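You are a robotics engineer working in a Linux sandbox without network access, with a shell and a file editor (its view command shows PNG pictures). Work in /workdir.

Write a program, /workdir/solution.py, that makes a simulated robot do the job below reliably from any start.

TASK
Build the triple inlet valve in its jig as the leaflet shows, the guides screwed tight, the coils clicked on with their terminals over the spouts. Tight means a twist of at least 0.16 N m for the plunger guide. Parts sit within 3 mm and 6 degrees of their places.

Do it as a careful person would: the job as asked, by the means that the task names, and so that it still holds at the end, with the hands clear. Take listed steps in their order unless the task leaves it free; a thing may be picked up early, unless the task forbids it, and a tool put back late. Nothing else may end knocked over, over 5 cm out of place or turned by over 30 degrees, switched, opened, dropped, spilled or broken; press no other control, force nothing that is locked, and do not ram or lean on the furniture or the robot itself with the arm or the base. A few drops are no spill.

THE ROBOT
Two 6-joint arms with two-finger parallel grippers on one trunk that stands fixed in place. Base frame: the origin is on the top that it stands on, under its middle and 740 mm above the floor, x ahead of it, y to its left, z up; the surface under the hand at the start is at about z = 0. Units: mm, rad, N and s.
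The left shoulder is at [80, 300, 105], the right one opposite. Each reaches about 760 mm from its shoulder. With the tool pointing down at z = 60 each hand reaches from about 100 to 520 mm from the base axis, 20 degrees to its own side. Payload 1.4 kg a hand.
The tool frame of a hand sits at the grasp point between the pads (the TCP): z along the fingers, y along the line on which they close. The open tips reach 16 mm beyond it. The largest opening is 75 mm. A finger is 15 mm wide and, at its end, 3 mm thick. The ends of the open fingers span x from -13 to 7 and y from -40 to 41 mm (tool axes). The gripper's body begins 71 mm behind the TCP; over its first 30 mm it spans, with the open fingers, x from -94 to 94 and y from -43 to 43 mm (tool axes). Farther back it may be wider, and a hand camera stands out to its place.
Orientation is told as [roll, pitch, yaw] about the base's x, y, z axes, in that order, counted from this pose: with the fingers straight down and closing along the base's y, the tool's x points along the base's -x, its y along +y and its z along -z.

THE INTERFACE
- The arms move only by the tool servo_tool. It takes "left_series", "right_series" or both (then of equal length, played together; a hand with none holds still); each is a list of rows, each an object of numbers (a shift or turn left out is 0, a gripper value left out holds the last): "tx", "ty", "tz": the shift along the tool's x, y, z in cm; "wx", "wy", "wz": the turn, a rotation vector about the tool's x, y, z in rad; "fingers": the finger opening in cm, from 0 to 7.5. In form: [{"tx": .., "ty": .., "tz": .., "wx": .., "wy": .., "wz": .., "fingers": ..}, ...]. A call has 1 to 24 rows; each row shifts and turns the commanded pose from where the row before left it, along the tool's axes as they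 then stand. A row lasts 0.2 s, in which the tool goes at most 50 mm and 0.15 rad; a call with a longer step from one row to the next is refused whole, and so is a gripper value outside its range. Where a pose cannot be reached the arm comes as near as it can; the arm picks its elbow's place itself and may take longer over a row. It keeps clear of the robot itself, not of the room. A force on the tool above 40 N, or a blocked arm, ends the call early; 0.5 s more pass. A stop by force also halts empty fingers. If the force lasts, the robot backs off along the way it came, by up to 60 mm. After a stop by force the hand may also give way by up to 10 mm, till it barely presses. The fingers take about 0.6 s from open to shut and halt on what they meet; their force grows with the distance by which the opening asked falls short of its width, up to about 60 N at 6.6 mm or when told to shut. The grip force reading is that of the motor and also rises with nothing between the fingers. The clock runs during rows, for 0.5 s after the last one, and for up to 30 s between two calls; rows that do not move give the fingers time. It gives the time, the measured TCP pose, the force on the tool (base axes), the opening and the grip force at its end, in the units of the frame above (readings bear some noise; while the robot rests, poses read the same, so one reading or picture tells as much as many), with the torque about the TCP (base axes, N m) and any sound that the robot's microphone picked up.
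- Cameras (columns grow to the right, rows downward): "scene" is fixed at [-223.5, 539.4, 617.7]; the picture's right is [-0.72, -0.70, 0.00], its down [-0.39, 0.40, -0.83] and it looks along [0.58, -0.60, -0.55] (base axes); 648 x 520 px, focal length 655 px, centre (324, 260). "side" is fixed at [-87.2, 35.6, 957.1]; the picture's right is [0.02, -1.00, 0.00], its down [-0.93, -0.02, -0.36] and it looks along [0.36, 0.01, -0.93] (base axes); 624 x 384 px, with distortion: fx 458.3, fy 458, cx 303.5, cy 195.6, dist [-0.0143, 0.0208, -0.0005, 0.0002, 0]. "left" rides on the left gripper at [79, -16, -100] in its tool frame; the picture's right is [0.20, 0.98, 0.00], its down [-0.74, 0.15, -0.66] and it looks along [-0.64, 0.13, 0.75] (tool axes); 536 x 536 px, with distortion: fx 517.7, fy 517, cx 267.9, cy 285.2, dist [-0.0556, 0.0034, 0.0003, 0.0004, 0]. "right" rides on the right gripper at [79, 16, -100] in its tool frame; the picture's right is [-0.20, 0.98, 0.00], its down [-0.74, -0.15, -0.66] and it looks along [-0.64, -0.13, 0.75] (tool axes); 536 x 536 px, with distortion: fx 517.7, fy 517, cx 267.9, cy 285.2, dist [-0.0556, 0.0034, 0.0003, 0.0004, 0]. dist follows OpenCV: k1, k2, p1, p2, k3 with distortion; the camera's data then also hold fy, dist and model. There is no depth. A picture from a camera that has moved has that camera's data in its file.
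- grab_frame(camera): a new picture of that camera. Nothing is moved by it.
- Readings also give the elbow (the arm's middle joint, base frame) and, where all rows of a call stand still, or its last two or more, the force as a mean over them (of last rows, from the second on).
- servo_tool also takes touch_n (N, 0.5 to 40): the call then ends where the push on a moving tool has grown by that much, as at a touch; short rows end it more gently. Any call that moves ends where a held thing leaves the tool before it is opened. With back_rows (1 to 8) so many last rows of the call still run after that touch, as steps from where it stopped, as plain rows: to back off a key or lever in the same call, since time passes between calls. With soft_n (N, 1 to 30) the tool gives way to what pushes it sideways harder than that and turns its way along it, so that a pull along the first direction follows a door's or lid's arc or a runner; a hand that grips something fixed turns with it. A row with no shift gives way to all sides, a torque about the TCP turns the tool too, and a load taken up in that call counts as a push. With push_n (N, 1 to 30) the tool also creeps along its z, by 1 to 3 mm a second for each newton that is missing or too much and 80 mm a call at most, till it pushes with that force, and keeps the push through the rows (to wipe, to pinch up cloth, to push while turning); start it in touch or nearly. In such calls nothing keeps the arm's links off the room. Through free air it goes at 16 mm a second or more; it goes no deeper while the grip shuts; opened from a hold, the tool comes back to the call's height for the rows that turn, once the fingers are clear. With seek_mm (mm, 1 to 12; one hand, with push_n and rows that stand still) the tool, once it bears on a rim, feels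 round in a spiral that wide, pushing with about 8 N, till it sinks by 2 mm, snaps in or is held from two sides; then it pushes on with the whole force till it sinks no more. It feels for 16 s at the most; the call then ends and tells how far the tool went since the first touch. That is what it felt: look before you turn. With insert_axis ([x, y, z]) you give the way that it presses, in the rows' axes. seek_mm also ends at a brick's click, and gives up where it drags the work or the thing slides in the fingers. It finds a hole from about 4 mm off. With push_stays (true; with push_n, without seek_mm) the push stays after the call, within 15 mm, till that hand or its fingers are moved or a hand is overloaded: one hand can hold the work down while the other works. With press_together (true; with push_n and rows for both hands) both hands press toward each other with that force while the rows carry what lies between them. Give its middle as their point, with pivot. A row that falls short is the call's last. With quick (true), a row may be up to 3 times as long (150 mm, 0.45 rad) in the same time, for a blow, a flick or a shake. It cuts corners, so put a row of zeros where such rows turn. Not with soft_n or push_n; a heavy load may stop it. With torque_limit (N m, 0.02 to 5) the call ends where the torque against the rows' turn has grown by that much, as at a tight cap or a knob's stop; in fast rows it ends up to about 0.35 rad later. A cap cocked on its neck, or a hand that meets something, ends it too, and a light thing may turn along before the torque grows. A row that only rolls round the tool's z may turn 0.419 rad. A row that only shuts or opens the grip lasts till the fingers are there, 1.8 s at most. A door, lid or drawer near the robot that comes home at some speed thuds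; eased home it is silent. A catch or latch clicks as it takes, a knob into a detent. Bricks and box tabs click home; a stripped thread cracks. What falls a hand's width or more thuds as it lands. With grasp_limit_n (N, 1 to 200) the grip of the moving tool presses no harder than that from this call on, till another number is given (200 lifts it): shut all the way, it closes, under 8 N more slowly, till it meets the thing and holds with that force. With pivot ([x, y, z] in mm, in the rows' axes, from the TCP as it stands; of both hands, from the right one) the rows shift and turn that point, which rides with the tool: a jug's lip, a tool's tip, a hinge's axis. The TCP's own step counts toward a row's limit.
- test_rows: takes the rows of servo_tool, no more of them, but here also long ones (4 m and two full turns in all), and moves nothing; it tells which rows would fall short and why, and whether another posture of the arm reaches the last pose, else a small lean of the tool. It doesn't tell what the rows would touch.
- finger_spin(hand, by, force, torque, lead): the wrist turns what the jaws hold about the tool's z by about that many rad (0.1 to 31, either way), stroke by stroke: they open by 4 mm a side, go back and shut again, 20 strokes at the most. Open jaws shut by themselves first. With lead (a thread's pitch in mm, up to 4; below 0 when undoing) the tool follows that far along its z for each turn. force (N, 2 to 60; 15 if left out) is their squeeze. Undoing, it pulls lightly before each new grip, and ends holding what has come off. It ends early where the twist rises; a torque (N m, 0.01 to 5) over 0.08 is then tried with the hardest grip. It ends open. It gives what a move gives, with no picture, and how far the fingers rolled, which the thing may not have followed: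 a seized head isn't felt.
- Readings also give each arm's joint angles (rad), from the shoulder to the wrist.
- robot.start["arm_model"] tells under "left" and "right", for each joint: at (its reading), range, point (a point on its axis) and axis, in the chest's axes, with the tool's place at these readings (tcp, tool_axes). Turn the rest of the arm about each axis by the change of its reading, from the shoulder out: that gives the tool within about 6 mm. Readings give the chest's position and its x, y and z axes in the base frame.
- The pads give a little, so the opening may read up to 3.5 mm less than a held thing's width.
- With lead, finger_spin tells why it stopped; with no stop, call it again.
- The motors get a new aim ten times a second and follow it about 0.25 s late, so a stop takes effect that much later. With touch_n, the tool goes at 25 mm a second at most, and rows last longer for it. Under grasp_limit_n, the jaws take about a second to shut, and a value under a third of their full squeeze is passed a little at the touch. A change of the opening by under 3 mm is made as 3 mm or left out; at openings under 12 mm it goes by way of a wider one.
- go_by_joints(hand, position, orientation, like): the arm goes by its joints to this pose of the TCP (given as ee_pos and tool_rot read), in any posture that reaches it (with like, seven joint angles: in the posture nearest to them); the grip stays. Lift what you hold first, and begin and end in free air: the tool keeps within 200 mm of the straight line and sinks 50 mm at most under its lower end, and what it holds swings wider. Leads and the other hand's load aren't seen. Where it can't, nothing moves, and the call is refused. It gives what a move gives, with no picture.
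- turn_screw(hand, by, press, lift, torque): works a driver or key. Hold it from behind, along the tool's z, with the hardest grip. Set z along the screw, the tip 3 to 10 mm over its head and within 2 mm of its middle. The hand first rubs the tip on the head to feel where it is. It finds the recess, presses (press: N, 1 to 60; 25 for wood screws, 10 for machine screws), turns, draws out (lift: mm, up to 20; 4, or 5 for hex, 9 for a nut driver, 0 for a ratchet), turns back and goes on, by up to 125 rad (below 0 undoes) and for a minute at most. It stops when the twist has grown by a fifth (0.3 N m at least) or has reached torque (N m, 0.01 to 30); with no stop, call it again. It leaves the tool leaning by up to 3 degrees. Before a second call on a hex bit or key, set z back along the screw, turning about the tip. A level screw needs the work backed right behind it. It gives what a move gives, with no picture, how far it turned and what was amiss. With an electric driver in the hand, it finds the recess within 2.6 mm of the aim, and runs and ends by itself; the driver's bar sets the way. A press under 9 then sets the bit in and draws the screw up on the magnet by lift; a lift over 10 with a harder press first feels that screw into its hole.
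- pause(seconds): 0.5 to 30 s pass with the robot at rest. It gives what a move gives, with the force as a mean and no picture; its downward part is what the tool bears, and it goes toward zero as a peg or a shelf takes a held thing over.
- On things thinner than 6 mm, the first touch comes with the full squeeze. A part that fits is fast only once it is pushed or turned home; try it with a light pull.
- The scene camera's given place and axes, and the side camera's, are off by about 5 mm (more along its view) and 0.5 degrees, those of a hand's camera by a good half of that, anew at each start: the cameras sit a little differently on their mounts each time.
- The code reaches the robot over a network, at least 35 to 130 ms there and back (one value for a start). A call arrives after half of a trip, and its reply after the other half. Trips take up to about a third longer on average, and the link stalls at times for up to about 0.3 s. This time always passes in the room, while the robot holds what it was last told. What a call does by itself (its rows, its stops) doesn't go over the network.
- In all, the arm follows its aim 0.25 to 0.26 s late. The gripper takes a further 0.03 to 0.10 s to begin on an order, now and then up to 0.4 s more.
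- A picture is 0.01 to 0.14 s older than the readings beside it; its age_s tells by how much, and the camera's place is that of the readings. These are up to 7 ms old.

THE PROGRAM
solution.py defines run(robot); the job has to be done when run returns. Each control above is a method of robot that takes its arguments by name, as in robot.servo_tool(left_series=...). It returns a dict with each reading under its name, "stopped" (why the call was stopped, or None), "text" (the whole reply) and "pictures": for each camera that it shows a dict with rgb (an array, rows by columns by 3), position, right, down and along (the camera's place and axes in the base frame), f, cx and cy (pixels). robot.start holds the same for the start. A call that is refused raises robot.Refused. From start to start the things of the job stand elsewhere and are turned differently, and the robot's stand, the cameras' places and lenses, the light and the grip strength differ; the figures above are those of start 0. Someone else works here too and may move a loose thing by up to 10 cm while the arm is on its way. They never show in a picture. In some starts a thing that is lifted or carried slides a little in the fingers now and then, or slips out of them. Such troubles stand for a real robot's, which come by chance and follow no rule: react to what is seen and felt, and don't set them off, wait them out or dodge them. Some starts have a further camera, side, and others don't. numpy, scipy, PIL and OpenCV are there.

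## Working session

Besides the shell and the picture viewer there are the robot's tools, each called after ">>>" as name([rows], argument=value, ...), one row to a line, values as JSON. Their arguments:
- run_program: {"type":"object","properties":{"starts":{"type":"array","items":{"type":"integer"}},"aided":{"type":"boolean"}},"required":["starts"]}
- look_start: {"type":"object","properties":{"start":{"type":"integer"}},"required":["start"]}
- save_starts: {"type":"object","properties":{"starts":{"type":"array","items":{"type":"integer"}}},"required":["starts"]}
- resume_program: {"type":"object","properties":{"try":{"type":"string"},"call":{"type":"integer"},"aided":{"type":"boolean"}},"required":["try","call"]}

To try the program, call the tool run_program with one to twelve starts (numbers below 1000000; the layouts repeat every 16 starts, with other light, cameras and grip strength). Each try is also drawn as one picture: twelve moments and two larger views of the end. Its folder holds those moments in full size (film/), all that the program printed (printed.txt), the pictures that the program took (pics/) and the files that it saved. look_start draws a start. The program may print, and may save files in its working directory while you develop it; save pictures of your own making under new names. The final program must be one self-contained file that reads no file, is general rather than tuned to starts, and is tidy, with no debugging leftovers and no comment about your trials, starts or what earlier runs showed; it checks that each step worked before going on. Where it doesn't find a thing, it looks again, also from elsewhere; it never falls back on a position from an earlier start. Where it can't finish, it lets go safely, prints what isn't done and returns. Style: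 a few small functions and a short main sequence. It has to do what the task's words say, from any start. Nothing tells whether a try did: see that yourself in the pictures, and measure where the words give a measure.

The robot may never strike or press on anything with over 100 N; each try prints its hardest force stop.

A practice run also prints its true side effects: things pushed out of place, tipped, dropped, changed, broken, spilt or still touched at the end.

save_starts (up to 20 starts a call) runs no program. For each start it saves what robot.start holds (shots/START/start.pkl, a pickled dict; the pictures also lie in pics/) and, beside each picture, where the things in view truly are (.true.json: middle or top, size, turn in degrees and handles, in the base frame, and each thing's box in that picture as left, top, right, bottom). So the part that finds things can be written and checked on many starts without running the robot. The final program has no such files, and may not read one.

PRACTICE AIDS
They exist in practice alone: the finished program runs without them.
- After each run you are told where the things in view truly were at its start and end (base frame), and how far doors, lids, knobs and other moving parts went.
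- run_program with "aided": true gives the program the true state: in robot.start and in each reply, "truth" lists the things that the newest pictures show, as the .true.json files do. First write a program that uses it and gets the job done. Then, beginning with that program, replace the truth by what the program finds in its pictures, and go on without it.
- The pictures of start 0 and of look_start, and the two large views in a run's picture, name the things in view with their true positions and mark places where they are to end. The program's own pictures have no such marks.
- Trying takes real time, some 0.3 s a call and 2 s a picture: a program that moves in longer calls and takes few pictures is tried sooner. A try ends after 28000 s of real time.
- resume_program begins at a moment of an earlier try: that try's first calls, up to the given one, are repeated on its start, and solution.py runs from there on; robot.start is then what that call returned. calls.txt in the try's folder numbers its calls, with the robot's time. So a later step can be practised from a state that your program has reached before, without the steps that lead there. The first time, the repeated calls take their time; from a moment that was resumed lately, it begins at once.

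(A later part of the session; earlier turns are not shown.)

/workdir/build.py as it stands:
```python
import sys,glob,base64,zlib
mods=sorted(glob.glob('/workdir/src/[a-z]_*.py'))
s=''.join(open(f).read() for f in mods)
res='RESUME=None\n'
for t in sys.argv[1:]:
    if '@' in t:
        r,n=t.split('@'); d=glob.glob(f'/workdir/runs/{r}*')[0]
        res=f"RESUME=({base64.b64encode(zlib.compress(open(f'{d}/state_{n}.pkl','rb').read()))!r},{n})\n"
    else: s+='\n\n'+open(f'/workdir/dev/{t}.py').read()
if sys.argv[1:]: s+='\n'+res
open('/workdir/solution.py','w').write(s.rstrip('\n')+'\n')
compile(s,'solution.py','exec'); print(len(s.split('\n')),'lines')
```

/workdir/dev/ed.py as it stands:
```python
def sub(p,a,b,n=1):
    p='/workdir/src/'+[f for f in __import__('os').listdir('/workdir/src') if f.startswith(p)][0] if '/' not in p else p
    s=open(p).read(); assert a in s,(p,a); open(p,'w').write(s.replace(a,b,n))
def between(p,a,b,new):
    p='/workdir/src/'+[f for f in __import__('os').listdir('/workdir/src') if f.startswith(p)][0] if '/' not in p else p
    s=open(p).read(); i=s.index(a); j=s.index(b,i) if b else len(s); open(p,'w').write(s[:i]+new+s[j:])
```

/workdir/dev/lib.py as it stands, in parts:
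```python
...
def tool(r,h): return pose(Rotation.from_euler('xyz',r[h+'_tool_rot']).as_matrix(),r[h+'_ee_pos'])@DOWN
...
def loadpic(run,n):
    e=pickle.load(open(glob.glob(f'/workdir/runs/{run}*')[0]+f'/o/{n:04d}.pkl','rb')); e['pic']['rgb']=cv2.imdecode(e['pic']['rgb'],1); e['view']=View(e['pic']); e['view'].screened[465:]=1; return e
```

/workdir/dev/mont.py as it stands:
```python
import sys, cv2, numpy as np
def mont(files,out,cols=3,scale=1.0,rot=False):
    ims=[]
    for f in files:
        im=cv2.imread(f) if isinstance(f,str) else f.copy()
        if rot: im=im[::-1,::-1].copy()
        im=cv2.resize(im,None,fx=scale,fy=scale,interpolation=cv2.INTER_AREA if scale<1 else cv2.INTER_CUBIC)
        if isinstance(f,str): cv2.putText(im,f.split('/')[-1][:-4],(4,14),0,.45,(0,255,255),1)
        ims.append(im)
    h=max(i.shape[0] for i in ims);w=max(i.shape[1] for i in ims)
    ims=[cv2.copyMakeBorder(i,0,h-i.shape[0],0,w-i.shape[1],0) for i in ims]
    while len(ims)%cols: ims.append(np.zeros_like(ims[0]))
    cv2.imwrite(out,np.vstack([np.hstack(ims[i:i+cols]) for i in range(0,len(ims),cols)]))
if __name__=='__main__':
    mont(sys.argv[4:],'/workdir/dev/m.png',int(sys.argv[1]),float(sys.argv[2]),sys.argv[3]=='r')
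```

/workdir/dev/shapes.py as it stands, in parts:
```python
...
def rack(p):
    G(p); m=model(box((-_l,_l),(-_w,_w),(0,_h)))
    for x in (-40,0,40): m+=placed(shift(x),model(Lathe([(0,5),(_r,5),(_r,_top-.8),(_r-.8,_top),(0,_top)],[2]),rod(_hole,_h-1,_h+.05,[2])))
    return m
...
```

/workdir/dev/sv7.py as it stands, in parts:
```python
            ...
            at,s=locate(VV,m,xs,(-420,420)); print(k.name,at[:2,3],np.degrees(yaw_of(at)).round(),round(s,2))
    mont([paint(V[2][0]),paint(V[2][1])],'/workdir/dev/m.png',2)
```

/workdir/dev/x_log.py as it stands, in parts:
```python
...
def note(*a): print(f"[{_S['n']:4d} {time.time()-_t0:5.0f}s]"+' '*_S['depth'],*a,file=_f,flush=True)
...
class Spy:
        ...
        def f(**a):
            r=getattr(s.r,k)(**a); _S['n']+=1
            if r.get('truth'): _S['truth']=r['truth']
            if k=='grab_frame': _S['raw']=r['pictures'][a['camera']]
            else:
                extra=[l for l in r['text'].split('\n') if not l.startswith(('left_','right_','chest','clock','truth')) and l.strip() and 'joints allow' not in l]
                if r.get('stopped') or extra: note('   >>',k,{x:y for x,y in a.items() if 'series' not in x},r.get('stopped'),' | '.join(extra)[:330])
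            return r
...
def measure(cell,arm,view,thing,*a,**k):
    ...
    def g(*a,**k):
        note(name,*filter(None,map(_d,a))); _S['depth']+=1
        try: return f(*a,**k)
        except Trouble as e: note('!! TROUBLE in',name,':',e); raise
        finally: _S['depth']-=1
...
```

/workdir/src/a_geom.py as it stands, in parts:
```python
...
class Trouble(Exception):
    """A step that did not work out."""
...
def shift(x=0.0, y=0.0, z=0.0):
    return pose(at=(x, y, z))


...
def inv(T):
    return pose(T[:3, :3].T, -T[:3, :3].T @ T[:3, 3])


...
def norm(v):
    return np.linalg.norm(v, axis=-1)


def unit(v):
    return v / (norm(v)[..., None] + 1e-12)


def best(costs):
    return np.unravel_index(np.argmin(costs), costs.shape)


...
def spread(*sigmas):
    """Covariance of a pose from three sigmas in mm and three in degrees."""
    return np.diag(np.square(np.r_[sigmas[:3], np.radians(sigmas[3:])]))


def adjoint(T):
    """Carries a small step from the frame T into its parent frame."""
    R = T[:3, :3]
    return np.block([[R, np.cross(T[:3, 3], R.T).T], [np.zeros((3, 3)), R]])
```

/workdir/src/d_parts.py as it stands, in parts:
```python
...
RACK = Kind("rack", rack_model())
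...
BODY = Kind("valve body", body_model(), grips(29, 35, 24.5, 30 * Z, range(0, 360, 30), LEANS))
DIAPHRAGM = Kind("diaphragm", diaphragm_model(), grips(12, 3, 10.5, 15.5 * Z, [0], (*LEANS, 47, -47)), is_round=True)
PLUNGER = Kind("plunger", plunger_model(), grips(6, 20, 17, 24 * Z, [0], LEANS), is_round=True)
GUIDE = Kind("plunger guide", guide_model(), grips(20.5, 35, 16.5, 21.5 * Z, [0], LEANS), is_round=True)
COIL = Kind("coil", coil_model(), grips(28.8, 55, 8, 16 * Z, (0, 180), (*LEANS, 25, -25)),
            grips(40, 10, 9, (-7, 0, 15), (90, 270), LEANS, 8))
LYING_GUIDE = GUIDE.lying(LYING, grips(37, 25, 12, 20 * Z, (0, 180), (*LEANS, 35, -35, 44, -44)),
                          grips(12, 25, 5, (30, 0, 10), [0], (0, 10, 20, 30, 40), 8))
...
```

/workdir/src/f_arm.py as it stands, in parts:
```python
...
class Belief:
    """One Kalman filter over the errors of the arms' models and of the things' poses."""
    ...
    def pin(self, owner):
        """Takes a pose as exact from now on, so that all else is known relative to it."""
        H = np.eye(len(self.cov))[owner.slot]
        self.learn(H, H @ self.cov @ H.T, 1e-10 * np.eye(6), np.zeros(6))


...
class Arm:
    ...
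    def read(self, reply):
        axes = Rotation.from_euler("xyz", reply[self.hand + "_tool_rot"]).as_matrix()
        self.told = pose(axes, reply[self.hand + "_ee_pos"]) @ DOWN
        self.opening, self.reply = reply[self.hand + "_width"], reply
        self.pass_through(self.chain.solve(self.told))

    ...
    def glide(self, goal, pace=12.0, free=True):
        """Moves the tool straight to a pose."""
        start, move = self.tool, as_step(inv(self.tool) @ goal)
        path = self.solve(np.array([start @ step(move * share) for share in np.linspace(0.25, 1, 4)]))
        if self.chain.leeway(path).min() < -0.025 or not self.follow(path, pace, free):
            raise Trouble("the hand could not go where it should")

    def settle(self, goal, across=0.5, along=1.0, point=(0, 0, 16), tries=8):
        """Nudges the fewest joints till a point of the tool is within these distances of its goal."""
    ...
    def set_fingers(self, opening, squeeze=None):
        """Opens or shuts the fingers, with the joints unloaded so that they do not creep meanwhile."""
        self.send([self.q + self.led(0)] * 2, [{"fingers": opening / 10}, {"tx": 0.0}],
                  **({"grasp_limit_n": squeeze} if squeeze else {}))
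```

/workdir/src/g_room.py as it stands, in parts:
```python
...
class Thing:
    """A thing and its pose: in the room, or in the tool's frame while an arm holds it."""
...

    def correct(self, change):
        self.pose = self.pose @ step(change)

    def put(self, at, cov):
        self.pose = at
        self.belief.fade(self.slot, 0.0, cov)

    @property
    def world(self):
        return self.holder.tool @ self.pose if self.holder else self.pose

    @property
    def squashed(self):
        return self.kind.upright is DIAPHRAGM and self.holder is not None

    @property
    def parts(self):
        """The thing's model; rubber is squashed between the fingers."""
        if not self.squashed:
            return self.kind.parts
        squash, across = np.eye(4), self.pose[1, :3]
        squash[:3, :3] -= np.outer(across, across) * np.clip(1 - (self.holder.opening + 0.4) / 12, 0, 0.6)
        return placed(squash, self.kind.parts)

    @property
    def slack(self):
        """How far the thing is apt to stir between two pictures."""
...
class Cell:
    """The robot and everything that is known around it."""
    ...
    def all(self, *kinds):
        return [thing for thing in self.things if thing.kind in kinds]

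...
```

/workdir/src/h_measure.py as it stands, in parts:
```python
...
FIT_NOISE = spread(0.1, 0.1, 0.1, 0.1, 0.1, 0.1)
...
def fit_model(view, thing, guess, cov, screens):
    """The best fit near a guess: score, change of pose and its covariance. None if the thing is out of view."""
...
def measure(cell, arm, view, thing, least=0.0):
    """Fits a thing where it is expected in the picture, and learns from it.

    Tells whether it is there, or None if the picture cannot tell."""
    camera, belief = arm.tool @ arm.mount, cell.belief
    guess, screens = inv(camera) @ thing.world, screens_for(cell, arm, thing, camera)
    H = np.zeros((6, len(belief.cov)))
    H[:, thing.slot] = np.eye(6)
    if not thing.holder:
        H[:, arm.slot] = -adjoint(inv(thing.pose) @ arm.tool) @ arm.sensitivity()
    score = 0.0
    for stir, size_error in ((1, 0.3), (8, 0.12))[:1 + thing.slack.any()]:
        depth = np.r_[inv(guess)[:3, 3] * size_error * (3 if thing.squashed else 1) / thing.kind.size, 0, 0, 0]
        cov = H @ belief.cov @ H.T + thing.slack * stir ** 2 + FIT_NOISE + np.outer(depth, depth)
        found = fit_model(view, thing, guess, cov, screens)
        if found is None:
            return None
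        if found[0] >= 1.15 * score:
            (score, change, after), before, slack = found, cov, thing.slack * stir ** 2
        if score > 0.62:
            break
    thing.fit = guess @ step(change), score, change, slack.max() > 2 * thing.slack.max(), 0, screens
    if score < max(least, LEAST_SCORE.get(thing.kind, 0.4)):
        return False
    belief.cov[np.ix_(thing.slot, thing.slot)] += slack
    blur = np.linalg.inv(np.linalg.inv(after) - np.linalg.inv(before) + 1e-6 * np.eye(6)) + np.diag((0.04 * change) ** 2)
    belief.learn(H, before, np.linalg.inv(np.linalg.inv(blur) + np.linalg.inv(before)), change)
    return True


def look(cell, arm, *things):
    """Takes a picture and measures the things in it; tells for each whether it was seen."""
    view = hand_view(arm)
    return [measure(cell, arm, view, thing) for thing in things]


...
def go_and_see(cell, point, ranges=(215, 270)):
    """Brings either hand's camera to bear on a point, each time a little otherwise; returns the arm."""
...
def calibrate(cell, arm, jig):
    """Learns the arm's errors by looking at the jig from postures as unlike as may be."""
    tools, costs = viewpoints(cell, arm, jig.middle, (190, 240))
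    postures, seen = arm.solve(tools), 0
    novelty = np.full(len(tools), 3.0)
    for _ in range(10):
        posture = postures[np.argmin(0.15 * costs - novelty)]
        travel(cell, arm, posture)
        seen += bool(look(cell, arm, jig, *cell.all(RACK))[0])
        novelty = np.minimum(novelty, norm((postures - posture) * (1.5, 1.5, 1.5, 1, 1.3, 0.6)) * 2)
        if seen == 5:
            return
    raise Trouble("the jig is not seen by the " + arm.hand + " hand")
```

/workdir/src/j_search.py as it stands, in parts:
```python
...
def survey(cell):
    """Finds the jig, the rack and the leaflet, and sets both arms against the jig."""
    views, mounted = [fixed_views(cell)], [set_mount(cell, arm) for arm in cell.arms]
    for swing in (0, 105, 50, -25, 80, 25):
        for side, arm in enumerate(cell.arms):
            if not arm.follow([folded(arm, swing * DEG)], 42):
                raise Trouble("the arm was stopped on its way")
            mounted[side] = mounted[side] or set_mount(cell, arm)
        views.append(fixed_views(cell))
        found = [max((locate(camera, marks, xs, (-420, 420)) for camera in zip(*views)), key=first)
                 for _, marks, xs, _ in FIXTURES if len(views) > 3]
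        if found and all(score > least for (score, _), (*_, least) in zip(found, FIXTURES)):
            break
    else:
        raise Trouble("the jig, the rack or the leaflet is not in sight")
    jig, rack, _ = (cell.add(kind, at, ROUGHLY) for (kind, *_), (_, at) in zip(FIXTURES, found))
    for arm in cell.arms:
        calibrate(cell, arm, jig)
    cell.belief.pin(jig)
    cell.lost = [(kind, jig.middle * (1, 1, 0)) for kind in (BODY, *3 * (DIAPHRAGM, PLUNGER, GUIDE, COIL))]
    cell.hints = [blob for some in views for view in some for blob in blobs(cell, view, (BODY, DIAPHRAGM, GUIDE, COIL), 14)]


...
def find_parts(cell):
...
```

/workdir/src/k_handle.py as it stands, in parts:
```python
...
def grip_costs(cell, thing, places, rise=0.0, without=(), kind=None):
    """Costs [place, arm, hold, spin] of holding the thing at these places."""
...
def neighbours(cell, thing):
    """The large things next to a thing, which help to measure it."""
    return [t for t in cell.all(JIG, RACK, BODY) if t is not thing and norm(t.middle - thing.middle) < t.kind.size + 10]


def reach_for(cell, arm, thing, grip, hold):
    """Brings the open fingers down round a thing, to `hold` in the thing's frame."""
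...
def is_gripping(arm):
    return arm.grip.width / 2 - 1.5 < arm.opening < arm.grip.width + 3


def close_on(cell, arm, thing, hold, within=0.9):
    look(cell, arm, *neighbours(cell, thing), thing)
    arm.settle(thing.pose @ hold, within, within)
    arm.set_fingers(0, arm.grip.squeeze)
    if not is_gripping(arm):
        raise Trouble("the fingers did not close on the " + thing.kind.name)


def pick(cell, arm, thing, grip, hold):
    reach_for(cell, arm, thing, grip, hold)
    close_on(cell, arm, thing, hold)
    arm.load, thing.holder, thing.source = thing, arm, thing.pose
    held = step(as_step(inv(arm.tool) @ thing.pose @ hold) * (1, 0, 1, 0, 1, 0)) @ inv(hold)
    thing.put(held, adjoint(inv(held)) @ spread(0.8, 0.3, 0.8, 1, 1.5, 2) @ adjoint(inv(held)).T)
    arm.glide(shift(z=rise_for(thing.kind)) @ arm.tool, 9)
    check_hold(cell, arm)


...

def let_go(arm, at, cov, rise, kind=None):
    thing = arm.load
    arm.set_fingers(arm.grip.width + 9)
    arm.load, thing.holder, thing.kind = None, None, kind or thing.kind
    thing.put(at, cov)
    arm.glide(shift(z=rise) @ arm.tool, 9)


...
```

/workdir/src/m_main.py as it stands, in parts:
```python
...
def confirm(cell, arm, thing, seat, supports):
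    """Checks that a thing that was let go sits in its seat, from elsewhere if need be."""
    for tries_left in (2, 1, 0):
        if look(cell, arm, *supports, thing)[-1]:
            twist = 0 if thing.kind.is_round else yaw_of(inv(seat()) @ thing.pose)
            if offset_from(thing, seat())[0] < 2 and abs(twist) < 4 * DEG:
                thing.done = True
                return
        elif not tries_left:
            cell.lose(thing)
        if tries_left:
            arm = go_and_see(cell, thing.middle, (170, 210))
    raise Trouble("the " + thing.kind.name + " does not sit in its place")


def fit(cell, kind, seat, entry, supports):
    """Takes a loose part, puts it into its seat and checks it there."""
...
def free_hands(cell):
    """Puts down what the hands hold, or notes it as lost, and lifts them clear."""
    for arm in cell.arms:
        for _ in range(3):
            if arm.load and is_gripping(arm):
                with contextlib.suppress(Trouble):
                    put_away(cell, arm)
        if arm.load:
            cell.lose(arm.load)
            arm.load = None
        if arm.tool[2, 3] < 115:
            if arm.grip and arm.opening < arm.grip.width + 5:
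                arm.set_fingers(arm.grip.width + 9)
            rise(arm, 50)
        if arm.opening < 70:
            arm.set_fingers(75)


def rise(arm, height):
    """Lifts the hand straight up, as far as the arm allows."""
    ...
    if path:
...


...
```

```bash
cd /workdir && cat > /tmp/e.py <<'E'
exec(open('/workdir/dev/ed.py').read())
between('g_','''    @property
    def slack(self):''','''    @property
    def middle(self)''','''    @property
    def stirs(self):
        """How the thing may have moved since its last picture: covariances, and how much better each has to fit."""
        if self.holder:
            to_thing, down = adjoint(inv(self.pose) @ shift(z=10)), np.r_[self.world[2, :3], 0, 0, 0]
            usual, pivoted = (to_thing @ cov @ to_thing.T for cov in
                              (spread(0.15, 0.08, 0.25, 0.15, 0.5, 0.3), spread(1.2, 0.6, 2, 1.2, 10, 2.4)))
            return [(usual, 1), (3 * usual + 25 * np.outer(down, down), 1.15), (pivoted, 1.4)]
        usual = spread(0.4, 0.4, 0.03, 0.05, 0.05, 0.3) * bool(self.kind.grips)
        return [(usual, 1), (64 * usual, 1.15)][:1 + (usual.any() and self.kind is not PLUNGER)]

''')
between('h_','    score = 0.0\n    for stir','    thing.fit =','''    score = 0.0
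    for stir, gain in thing.stirs:
        size_error = (0.3 if gain == 1 else 0.12) * (3 if thing.squashed else 1)
        depth = np.r_[inv(guess)[:3, 3] * size_error / thing.kind.size, 0, 0, 0]
        cov = H @ belief.cov @ H.T + stir + FIT_NOISE + np.outer(depth, depth)
        found = fit_model(view, thing, guess, cov, screens)
        if found is None:
            return None
        if found[0] >= gain * score:
            (score, change, after), before, slack = found, cov, stir
        if score > 0.62:
            break
''')
sub('h_','slack.max() > 2 * thing.slack.max()','slack.max() > 2 * thing.stirs[0][0].max()')
sub('h_','''def look(cell, arm, *things):''','''def look(cell, arm, *things, least=0.0):''')
sub('h_','return [measure(cell, arm, view, thing) for thing in things]','return [measure(cell, arm, view, thing, least * (thing is things[-1])) for thing in things]')
sub('h_','look(cell, arm, jig, *cell.all(RACK))[0]','look(cell, arm, jig)[0]')
sub('j_','''    cell.belief.pin(jig)
''','''    cell.belief.pin(jig)
    if not any(look(cell, go_and_see(cell, rack.middle, (250, 280)), jig, rack, least=0.72)[1] for _ in range(8)):
        raise Trouble("the rack is not seen by the hands")
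''')
sub('m_','if look(cell, arm, *supports, thing)[-1]:','if look(cell, arm, *supports, thing, least=0.43)[-1]:')
between('k_','def close_on(','def pick(','''def close_on(cell, arm, thing, hold, within=0.9):
    """Shuts the fingers on a thing; once more if the hand has crept meanwhile."""
    opening = arm.opening
    for tries_left in (2, 1, 0):
        look(cell, arm, *neighbours(cell, thing), thing)
        arm.settle(thing.pose @ hold, within, within)
        arm.set_fingers(0, arm.grip.squeeze)
        if not is_gripping(arm):
            raise Trouble("the fingers did not close on the " + thing.kind.name)
        if not tries_left or abs((arm.tool - thing.pose @ hold)[2, 3]) < 2 * within:
            return
        arm.set_fingers(opening)


''')
sub('k_','''def let_go(arm, at, cov, rise, kind=None):
    thing = arm.load
    arm.set_fingers(arm.grip.width + 9)
''','''def release(arm):
    """Opens the fingers a little; less so if they meet something, lest they take it along."""
    arm.set_fingers(arm.grip.width + 9)
    if arm.opening < arm.grip.width + 7:
        arm.set_fingers(arm.opening - 3.2)


def let_go(arm, at, cov, rise, kind=None):
    thing = arm.load
    release(arm)
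''')
sub('m_','''                arm.set_fingers(arm.grip.width + 9)
            rise(arm, 50)''','''                release(arm)
            rise(arm, 50)''')
E
python3 /tmp/e.py; cat > dev/t12.py <<'E'
exec(open('/workdir/dev/lib.py').read())
from multiprocessing import Pool
K={k.name:k for k in (BODY,DIAPHRAGM,PLUNGER,GUIDE,COIL)}
def one(a):
    run,n,m,d=a; e,p=loadpic(run,n),loadpic(run,m); f=[x for x in e['fits'] if x[2]][0]; g=[x for x in p['fits'] if x[2]][0]
    class A: mount=e['mount']; opening=e['opening']; tool=e['tool']; hand='x'
    class C: things=[]; belief=Belief()
    kind=LYING_GUIDE if f[1] else K[f[0]]; P=A.mount@g[3]; P=inv(A.tool)@shift(z=d)@A.tool@P
    t=Thing(kind,P,spread(.2,.1,.2,.2,.4,.4),C.belief); t.holder=A
    ok=measure(C,A,e['view'],t); ref=A.mount@(g[3] if 'start67' in run and n>250 else f[3])
    dd=(t.pose-ref)[:3,3]; ray=unit(ref[:3,3]-A.mount[:3,3]); 
    return run,n,kind.name,d,ok,round(t.fit[1],2),t.fit[3],norm(dd-ray*(dd@ray)),abs(dd@ray)
if __name__=='__main__':
    J=[('031_start67',251,244,0),('031_start67',254,244,0),('031_start67',256,244,0),('031_start67',269,244,0)]
    for d in sorted(glob.glob('/workdir/runs/031_start6[0-3]')):
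        last=None
        for l in open(d+'/log.txt'):
            if ' pick ' in l: last=None
            if '* ok' in l:
                n=int(l[1:5])
                if last and 'plunger*' in l or last and n%3==0: J+=[(d[14:],n,last,s) for s in (0,4,9)]
                last=n
    R=Pool(8).map(one,J)
    for r in R[:4]: print(r)
    for k in K:
        for s in (0,4,9):
            v=[r for r in R[4:] if r[2]==k and r[3]==s]
            print(k,s,len(v),'ok',sum(bool(r[4]) for r in v),'wide',sum(r[6] for r in v),'across',np.percentile([r[7] for r in v],[50,90,100]),'along',np.percentile([r[8] for r in v],[50,90,100]))
E
OMP_NUM_THREADS=1 OPENBLAS_NUM_THREADS=1 python3 dev/t12.py
```

```text
('031_start67', 251, 'plunger', 0, True, np.float64(0.55), np.False_, np.float64(0.009260644171263542), np.float64(0.003027413271665905))
('031_start67', 254, 'plunger', 0, True, np.float64(0.63), np.False_, np.float64(0.04759330552420218), np.float64(0.016782502317422038))
('031_start67', 256, 'plunger', 0, True, np.float64(0.66), np.False_, np.float64(0.04686763731256908), np.float64(0.002996925550816039))
('031_start67', 269, 'plunger', 0, True, np.float64(0.62), np.False_, np.float64(0.034986646103584665), np.float64(0.01867145615185685))
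valve body 0 1 ok 1 wide 0 across [0. 0. 0.] along [0.03 0.03 0.03]
valve body 4 1 ok 1 wide 1 across [0. 0. 0.] along [0.01 0.01 0.01]
valve body 9 1 ok 1 wide 1 across [0.01 0.01 0.01] along [0.02 0.02 0.02]
diaphragm 0 20 ok 20 wide 0 across [0.04 0.12 0.21] along [0.6  3.41 5.29]
diaphragm 4 20 ok 20 wide 15 across [0.09 2.23 2.26] along [0.69 3.5  6.69]
diaphragm 9 20 ok 20 wide 20 across [0.07 0.14 0.41] along [0.5  3.23 6.59]
plunger 0 51 ok 51 wide 5 across [0.03 0.11 2.32] along [0.16 0.52 3.02]
plunger 4 51 ok 51 wide 48 across [0.05 1.87 3.81] along [0.19 1.14 3.6 ]
plunger 9 51 ok 51 wide 51 across [0.07 0.28 1.86] along [0.23 0.51 2.64]
plunger guide 0 29 ok 29 wide 0 across [0.01 0.11 0.33] along [0.13 0.32 1.19]
plunger guide 4 29 ok 29 wide 21 across [0.07 0.43 0.58] along [0.13 3.66 4.37]
plunger guide 9 29 ok 29 wide 29 across [0.02 0.13 0.35] along [0.09 0.2  1.16]
coil 0 26 ok 26 wide 0 across [0.02 0.04 0.1 ] along [0.08 0.3  0.55]
coil 4 26 ok 26 wide 20 across [0.03 0.31 0.47] along [0.07 3.71 4.09]
coil 9 26 ok 26 wide 25 across [0.02 0.24 0.6 ] along [0.09 0.31 8.45]
```

```bash
cd /workdir && sed -i 's/^    for r in R\[:4\]: print(r)/    for r in R[4:]:\n        if r[2]=="plunger" and (r[7]>.6 or (r[3]==0 and r[6])): print(r[0],r[1],r[3],r[5],r[6],np.round(r[7:],1))\n    sys.exit()/' dev/t12.py && OMP_NUM_THREADS=1 OPENBLAS_NUM_THREADS=1 python3 dev/t12.py
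```

```text
031_start60 282 0 0.57 True [2.3 3. ]
031_start60 282 4 0.59 True [2.1 1.6]
031_start61 211 4 0.52 False [1.8 3.2]
031_start61 218 4 0.47 False [2.  3.6]
031_start61 218 9 0.51 True [1.5 2.6]
031_start61 221 0 0.54 True [1.  0.3]
031_start61 221 4 0.46 False [2.  3.2]
031_start61 221 9 0.44 True [1.9 2.6]
031_start61 276 0 0.55 True [1.4 0.8]
031_start62 239 4 0.61 True [2.7 1.5]
031_start63 231 0 0.57 True [1.3 0.6]
031_start63 272 4 0.67 True [3.8 1. ]
031_start63 272 9 0.41 True [1.8 2.1]
031_start63 297 0 0.61 True [1.8 1.1]
031_start63 297 4 0.6 True [1.9 0.5]
031_start63 297 9 0.43 True [1.6 1.9]
```

```bash
cd /workdir && cat > dev/x_droptest.py <<'E'
def run(robot):
  try:
    cell=Cell(Spy(robot)); survey(cell); find_parts(cell); rng=np.random.default_rng(int(abs(robot.start['left_ee_pos'][0]*10+robot.start['right_ee_pos'][2]*1000)))
    for t in cell.all(DIAPHRAGM)+cell.all(COIL)+cell.all(BODY)+cell.all(PLUNGER):
        try:
            c=grip_costs(cell,t,[t.pose]); _,side,which,spin=best(c); arm=cell.arms[side]; grip,hold=t.kind.holds[which]; hold=t.kind.spins[spin]@hold
            if np.isinf(c.min()): continue
            reach_for(cell,arm,t,grip,hold); close_on(cell,arm,t,hold); h=rng.uniform(18,45); note('DROP',t.kind.name,t.middle,h)
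            arm.glide(shift(z=h)@arm.tool,9); arm.set_fingers(grip.width+2.5); arm.set_fingers(75); rise(arm,50)
            a=go_and_see(cell,t.middle*(1,1,0)+10*Z,(190,230)); look(cell,a,t)
        except Trouble as e: note('fail',e)
  except Exception: note(traceback.format_exc()); print('CRASH')
E
python3 build.py x_log x_droptest
```

```text
1853 lines
```

>>> run_program(starts=[1,7,12,13])

```text
start 1: the program ran to its end; ended at 503 s after 241 calls; force stops 0; side effects: none; picture: runs/033_start1/film.png
truly, at the start (base frame, mm): valve body middle [213.0, 341.0, 17.0], turned 176.0 degrees; diaphragm middle [160.0, 54.0, 10.0], turned 157.0 degrees; plunger middle [225.0, -115.0, 20.0], turned -90.0 degrees; diaphragm middle [161.0, 191.0, 10.0], turned 148.0 degrees; plunger middle [265.0, -115.0, 20.0], turned -90.0 degrees; diaphragm middle [346.0, 209.0, 10.0], turned 108.0 degrees; plunger middle [305.0, -115.0, 20.0], turned -90.0 degrees; plunger guide middle [253.0, -305.0, 14.0], turned 159.0 degrees; coil middle [424.0, -236.0, 12.0], turned 140.0 degrees; plunger guide middle [358.0, -185.0, 14.0], turned -86.0 degrees; coil middle [380.0, -74.0, 12.0], turned -40.0 degrees; plunger guide middle [409.0, 20.0, 14.0], turned 10.0 degrees; coil middle [58.0, -123.0, 12.0], turned 149.0 degrees; leaflet middle [569.0, 158.0, 133.0], turned -82.0 degrees
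truly, at the end (base frame, mm): valve body middle [215.0, 341.0, 17.0], turned 172.0 degrees; diaphragm middle [159.0, 54.0, 10.0], turned 156.0 degrees; plunger middle [225.0, -116.0, 20.0], turned -79.0 degrees; diaphragm middle [164.0, 192.0, 10.0], turned 145.0 degrees; plunger middle [265.0, -126.0, 19.0], turned 0.0 degrees; diaphragm middle [346.0, 209.0, 10.0], turned 104.0 degrees; plunger middle [305.0, -115.0, 20.0], turned -91.0 degrees; plunger guide middle [253.0, -305.0, 14.0], turned 159.0 degrees; coil middle [424.0, -236.0, 12.0], turned 140.0 degrees; plunger guide middle [358.0, -185.0, 14.0], turned -86.0 degrees; coil middle [380.0, -73.0, 12.0], turned -40.0 degrees; plunger guide middle [409.0, 20.0, 14.0], turned 10.0 degrees; coil middle [51.0, -113.0, 12.0], turned 153.0 degrees; leaflet middle [569.0, 158.0, 133.0], turned -82.0 degrees

start 7: the program ran to its end; ended at 462 s after 225 calls; force stops 0; side effects: none; picture: runs/033_start7/film.png
truly, at the start (base frame, mm): valve body middle [209.0, 179.0, 17.0], turned -105.0 degrees; diaphragm middle [493.0, 252.0, 10.0], turned -149.0 degrees; diaphragm middle [447.0, 153.0, 10.0], turned 141.0 degrees; diaphragm middle [341.0, 178.0, 10.0], turned -47.0 degrees; plunger guide middle [132.0, -25.0, 14.0], turned 172.0 degrees; coil middle [377.0, -322.0, 12.0], turned 66.0 degrees; plunger guide middle [224.0, -336.0, 14.0], turned -132.0 degrees; coil middle [444.0, -324.0, 12.0], turned -1.0 degrees; plunger guide middle [177.0, -91.0, 14.0], turned 110.0 degrees; coil middle [464.0, -118.0, 12.0], turned -16.0 degrees; leaflet middle [635.0, -176.0, 133.0], turned -93.0 degrees
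truly, at the end (base frame, mm): valve body middle [216.0, 175.0, 17.0], turned -98.0 degrees; diaphragm middle [493.0, 251.0, 10.0], turned -154.0 degrees; plunger middle [272.0, -218.0, 24.0], turned -75.0 degrees; diaphragm middle [515.0, 140.0, 10.0], turned 140.0 degrees; plunger middle [315.0, -215.0, 20.0], turned -100.0 degrees; diaphragm middle [339.0, 178.0, 10.0], turned -53.0 degrees; plunger middle [391.0, -215.0, 15.0], turned -91.0 degrees; plunger guide middle [132.0, -25.0, 14.0], turned 172.0 degrees; coil middle [378.0, -322.0, 12.0], turned 66.0 degrees; plunger guide middle [224.0, -336.0, 14.0], turned -132.0 degrees; coil middle [428.0, -315.0, 12.0], turned -4.0 degrees; plunger guide middle [177.0, -91.0, 14.0], turned 110.0 degrees; coil middle [472.0, -85.0, 20.0], turned -16.0 degrees; leaflet middle [635.0, -176.0, 133.0], turned -93.0 degrees

start 12: the program ran to its end; ended at 480 s after 248 calls; force stops 0; side effects: none; picture: runs/033_start12/film.png
truly, at the start (base frame, mm): valve body middle [389.0, 187.0, 17.0], turned 88.0 degrees; diaphragm middle [185.0, -125.0, 10.0], turned -138.0 degrees; plunger middle [275.0, -265.0, 20.0], turned -90.0 degrees; diaphragm middle [417.0, 49.0, 10.0], turned 75.0 degrees; plunger middle [315.0, -265.0, 20.0], turned -90.0 degrees; diaphragm middle [393.0, -24.0, 10.0], turned 110.0 degrees; plunger middle [355.0, -265.0, 20.0], turned -90.0 degrees; plunger guide middle [268.0, -537.0, 14.0], turned 114.0 degrees; coil middle [436.0, -383.0, 12.0], turned 27.0 degrees; plunger guide middle [406.0, -171.0, 14.0], turned 161.0 degrees; coil middle [308.0, -485.0, 12.0], turned -75.0 degrees; plunger guide middle [189.0, -251.0, 14.0], turned -91.0 degrees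; coil middle [120.0, -465.0, 12.0], turned -116.0 degrees; leaflet middle [626.0, -30.0, 133.0], turned -100.0 degrees
truly, at the end (base frame, mm): valve body middle [388.0, 188.0, 17.0], turned 88.0 degrees; diaphragm middle [186.0, -123.0, 10.0], turned -150.0 degrees; plunger middle [263.0, -266.0, 19.0], turned -89.0 degrees; diaphragm middle [416.0, 51.0, 10.0], turned 83.0 degrees; plunger middle [315.0, -265.0, 20.0], turned -100.0 degrees; diaphragm middle [437.0, 52.0, 9.0], turned -57.0 degrees; plunger middle [371.0, -221.0, 3.0], turned -6.0 degrees; plunger guide middle [268.0, -537.0, 14.0], turned 114.0 degrees; coil middle [436.0, -383.0, 12.0], turned 26.0 degrees; plunger guide middle [406.0, -171.0, 14.0], turned 161.0 degrees; coil middle [294.0, -502.0, 12.0], turned -73.0 degrees; plunger guide middle [189.0, -251.0, 14.0], turned -91.0 degrees; coil middle [120.0, -463.0, 12.0], turned -116.0 degrees; leaflet middle [626.0, -30.0, 133.0], turned -100.0 degrees

start 13: the program ran to its end; ended at 469 s after 233 calls; force stops 0; side effects: none; picture: runs/033_start13/film.png
truly, at the start (base frame, mm): valve body middle [164.0, -84.0, 17.0], turned 139.0 degrees; diaphragm middle [306.0, 86.0, 10.0], turned -129.0 degrees; diaphragm middle [379.0, 308.0, 10.0], turned -48.0 degrees; diaphragm middle [459.0, -143.0, 10.0], turned 169.0 degrees; plunger guide middle [575.0, -315.0, 14.0], turned -26.0 degrees; coil middle [458.0, -309.0, 12.0], turned 98.0 degrees; plunger guide middle [381.0, -69.0, 14.0], turned 156.0 degrees; coil middle [279.0, -284.0, 12.0], turned -90.0 degrees; plunger guide middle [307.0, -435.0, 14.0], turned 156.0 degrees; coil middle [453.0, -189.0, 12.0], turned -91.0 degrees; leaflet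 middle [618.0, -20.0, 133.0], turned -94.0 degrees
truly, at the end (base frame, mm): valve body middle [164.0, -83.0, 17.0], turned 139.0 degrees; diaphragm middle [306.0, 86.0, 10.0], turned -120.0 degrees; plunger middle [275.0, -215.0, 20.0], turned -101.0 degrees; diaphragm middle [379.0, 307.0, 10.0], turned -51.0 degrees; plunger middle [304.0, -215.0, 19.0], turned -90.0 degrees; diaphragm middle [463.0, -134.0, 10.0], turned 175.0 degrees; plunger middle [355.0, -221.0, 26.0], turned -90.0 degrees; plunger guide middle [575.0, -315.0, 14.0], turned -26.0 degrees; coil middle [459.0, -309.0, 12.0], turned 98.0 degrees; plunger guide middle [381.0, -69.0, 14.0], turned 156.0 degrees; coil middle [279.0, -284.0, 12.0], turned -90.0 degrees; plunger guide middle [307.0, -435.0, 14.0], turned 156.0 degrees; coil middle [451.0, -188.0, 12.0], turned -91.0 degrees; leaflet middle [618.0, -20.0, 133.0], turned -94.0 degrees
```

```bash
cd /workdir && cat > /tmp/t.py <<'E'
exec(open('/workdir/dev/lib.py').read())
import re
ims=[]
for d in sorted(glob.glob('/workdir/runs/033_*')):
    L=open(d+'/log.txt').read().split('DROP')[1:]; S=[]
    for b in L:
        name=b.split()[0]; m=[l for l in b.split('reach_for')[0].split('\n') if ' see ' in l]
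        if m: S.append((name,int(m[-1][1:5]),'NO' in m[-1],b.split('\n')[0].split()[-1][:2]))
    print(d[-8:],S)
    for name,n,no,h in [s for s in S if s[2] and s[0]!='plunger' and s[0]!='valve']+S[-1:]:
        im=loadpic(d[14:],n)['pic']['rgb'][::-1,::-1,::-1][230:460,140:400]; im=cv2.resize(im,None,fx=1.4,fy=1.4,interpolation=cv2.INTER_CUBIC); cv2.putText(im,f'{d[-7:]} {n}',(4,16),0,.5,(0,255,255),1); ims.append(im)
mont(ims,'/workdir/dev/m.png',5)
E
python3 /tmp/t.py
```

```text
3_start1 [('diaphragm', 105, False, '41'), ('diaphragm', 119, False, '33'), ('diaphragm', 134, False, '36'), ('coil', 150, False, '37'), ('coil', 172, False, '28'), ('coil', 188, False, '20'), ('valve', 204, False, '24'), ('plunger', 220, False, '25'), ('plunger', 234, False, '25'), ('plunger', 241, False, '31')]
_start12 [('diaphragm', 112, False, '37'), ('diaphragm', 128, False, '30'), ('diaphragm', 146, False, '43'), ('coil', 161, False, '22'), ('coil', 176, False, '24'), ('coil', 193, False, '39'), ('valve', 211, False, '38'), ('plunger', 227, False, '42'), ('plunger', 241, False, '20'), ('plunger', 248, True, '41')]
_start13 [('diaphragm', 101, False, '21'), ('diaphragm', 119, False, '21'), ('diaphragm', 135, False, '40'), ('coil', 149, False, '36'), ('coil', 165, False, '23'), ('coil', 180, False, '27'), ('valve', 196, False, '30'), ('plunger', 211, False, '38'), ('plunger', 225, False, '37'), ('plunger', 233, True, '27')]
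3_start7 [('diaphragm', 106, False, '22'), ('diaphragm', 123, False, '19'), ('coil', 137, False, '33'), ('coil', 151, False, '37'), ('coil', 170, False, '35'), ('valve', 188, False, '18'), ('plunger', 203, False, '33'), ('plunger', 218, False, '18'), ('plunger', 225, True, '40')]
```

View /workdir/dev/m.png

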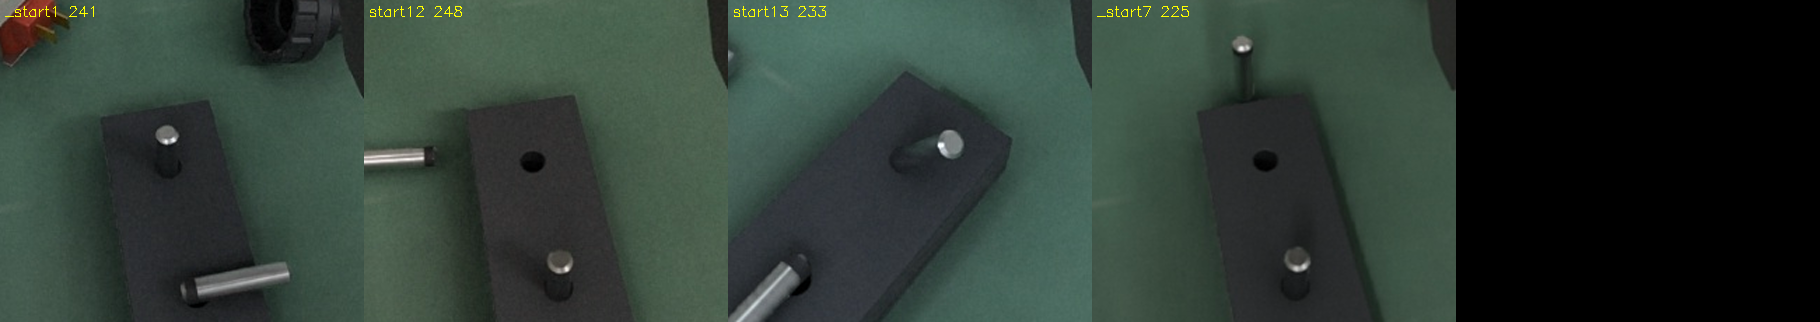

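```bash
cd /workdir && grep -h 'DROP\|fail\|>>\|TROUBLE\|WIDE' runs/033_start7/log.txt | cut -c1-130 | tail -22; echo; grep -h 'DROP\|fail\|>>\|TROUBLE\|WIDE' runs/033_start12/log.txt | cut -c1-130 | head -12;  grep -h -A12 'DROP diaph' runs/033_start12/log.txt | tail -13 | cut -c1-120
```

```text
[  89   148s] DROP diaphragm [346.09 177.2   10.4 ] 22.88192459109635
[  98   158s] fail the diaphragm is not where it was
[ 108   167s] DROP diaphragm [498.84 249.4   10.39] 19.62047961037206
[ 124   185s] DROP coil [ 381.16 -322.42   11.85] 33.27905394777102
[ 138   202s] DROP coil [ 447.58 -325.67   11.8 ] 37.93058844204892
[ 155   222s] DROP coil [ 468.06 -118.68   11.81] 35.17157526042132
[ 173   246s] DROP valve body [214.77 179.65  16.44] 18.651025380656648
[ 179   254s]   see valve bod ok s=0.68 WIDE (7.9 -1.2 -0.0 0.0 0.2 6.5)
[ 190   268s] DROP plunger [ 279.1  -215.83   20.08] 33.03810981725272
[ 205   286s] DROP plunger [ 319.11 -216.06   20.07] 18.104420827653833
[ 219   304s] DROP plunger [ 359.2  -216.17   20.06] 40.11580322974772

[  97   149s] DROP diaphragm [387.4  -28.87  10.43] 37.62539067138467
[ 103   156s]   see diaphragm NO s=0.05 WIDE (-14.8 3.5 0.1 -0.0 0.1 0.1)
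[ 113   167s] DROP diaphragm [411.61  43.44  10.41] 30.58764941009962
[ 132   191s] DROP diaphragm [ 177.64 -126.72   10.4 ] 43.3120523964148
[ 148   211s] DROP coil [ 424.52 -389.18   11.87] 22.16862380385542
[ 163   227s] DROP coil [ 295.08 -489.2    11.83] 24.007185135270685
[ 169   236s]   see coil NO s=0.32 WIDE (-11.4 -11.6 -0.4 0.6 0.1 1.8)
[ 179   246s] DROP coil [ 106.86 -466.07   11.79] 39.34476279963661
[ 197   268s] DROP valve body [387.1  181.48  16.49] 38.93338148166431
[ 214   288s] DROP plunger [ 265.12 -268.27   20.08] 42.54101578998859
[ 228   306s] DROP plunger [ 305.22 -268.69   20.09] 20.52201156703827
[ 242   321s] DROP plunger [ 345.13 -269.43   20.14] 41.850411775322215
[ 132   191s] DROP diaphragm [ 177.64 -126.72   10.4 ] 43.3120523964148
[ 133   193s]   glide [ 178. -126.   70.] err (0.1 1.1 0.7 0.1 -0.1 0.1) F [-1.4, -0.7, -1.7]
[ 134   194s]   fingers 14.5 -> 14.2 0.0 crept [ 0.14  0.21 -0.2 ]
[ 135   196s]   fingers 75 -> 74.6 0.0 crept [ 0.1   0.12 -0.01]
[ 138   200s]   see diaphragm ok s=0.75  (1.0 0.8 1.8 0.1 -0.1 0.0)
[ 139   201s]   fingers 43.8 -> 43.6 0.0 crept [-0.05  0.05  0.13]
[ 142   206s]   see coil ok s=0.73  (0.3 0.4 1.8 -0.0 0.2 0.0)
[ 143   207s]   glide [ 421. -383.   46.] err (-2.3 -0.8 -0.9 -0.2 0.1 -0.2) F [1.6, -0.4, 0.9]
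[ 144   207s]   see coil ok s=0.67  (-0.6 -0.4 0.3 0.1 0.2 -0.1)
[ 145   208s]   glide [ 422. -383.   24.] err (-1.2 -1.0 1.2 -0.0 -0.0 -0.1) F [0.8, 0.3, 1.6]
[ 146   209s]   see coil ok s=0.68  (-0.2 -0.1 -0.3 -0.2 0.0 -0.1)
[ 147   210s]   settle (-1.2 -1.0 1.2 -0.1 0.1 -0.0) -> (0.2 0.2 -0.1 0.4 -0.1 -0.0) 1
[ 148   211s]   fingers 0 -> 28.7 58.9 crept [-0.15  0.04  0.45]
```

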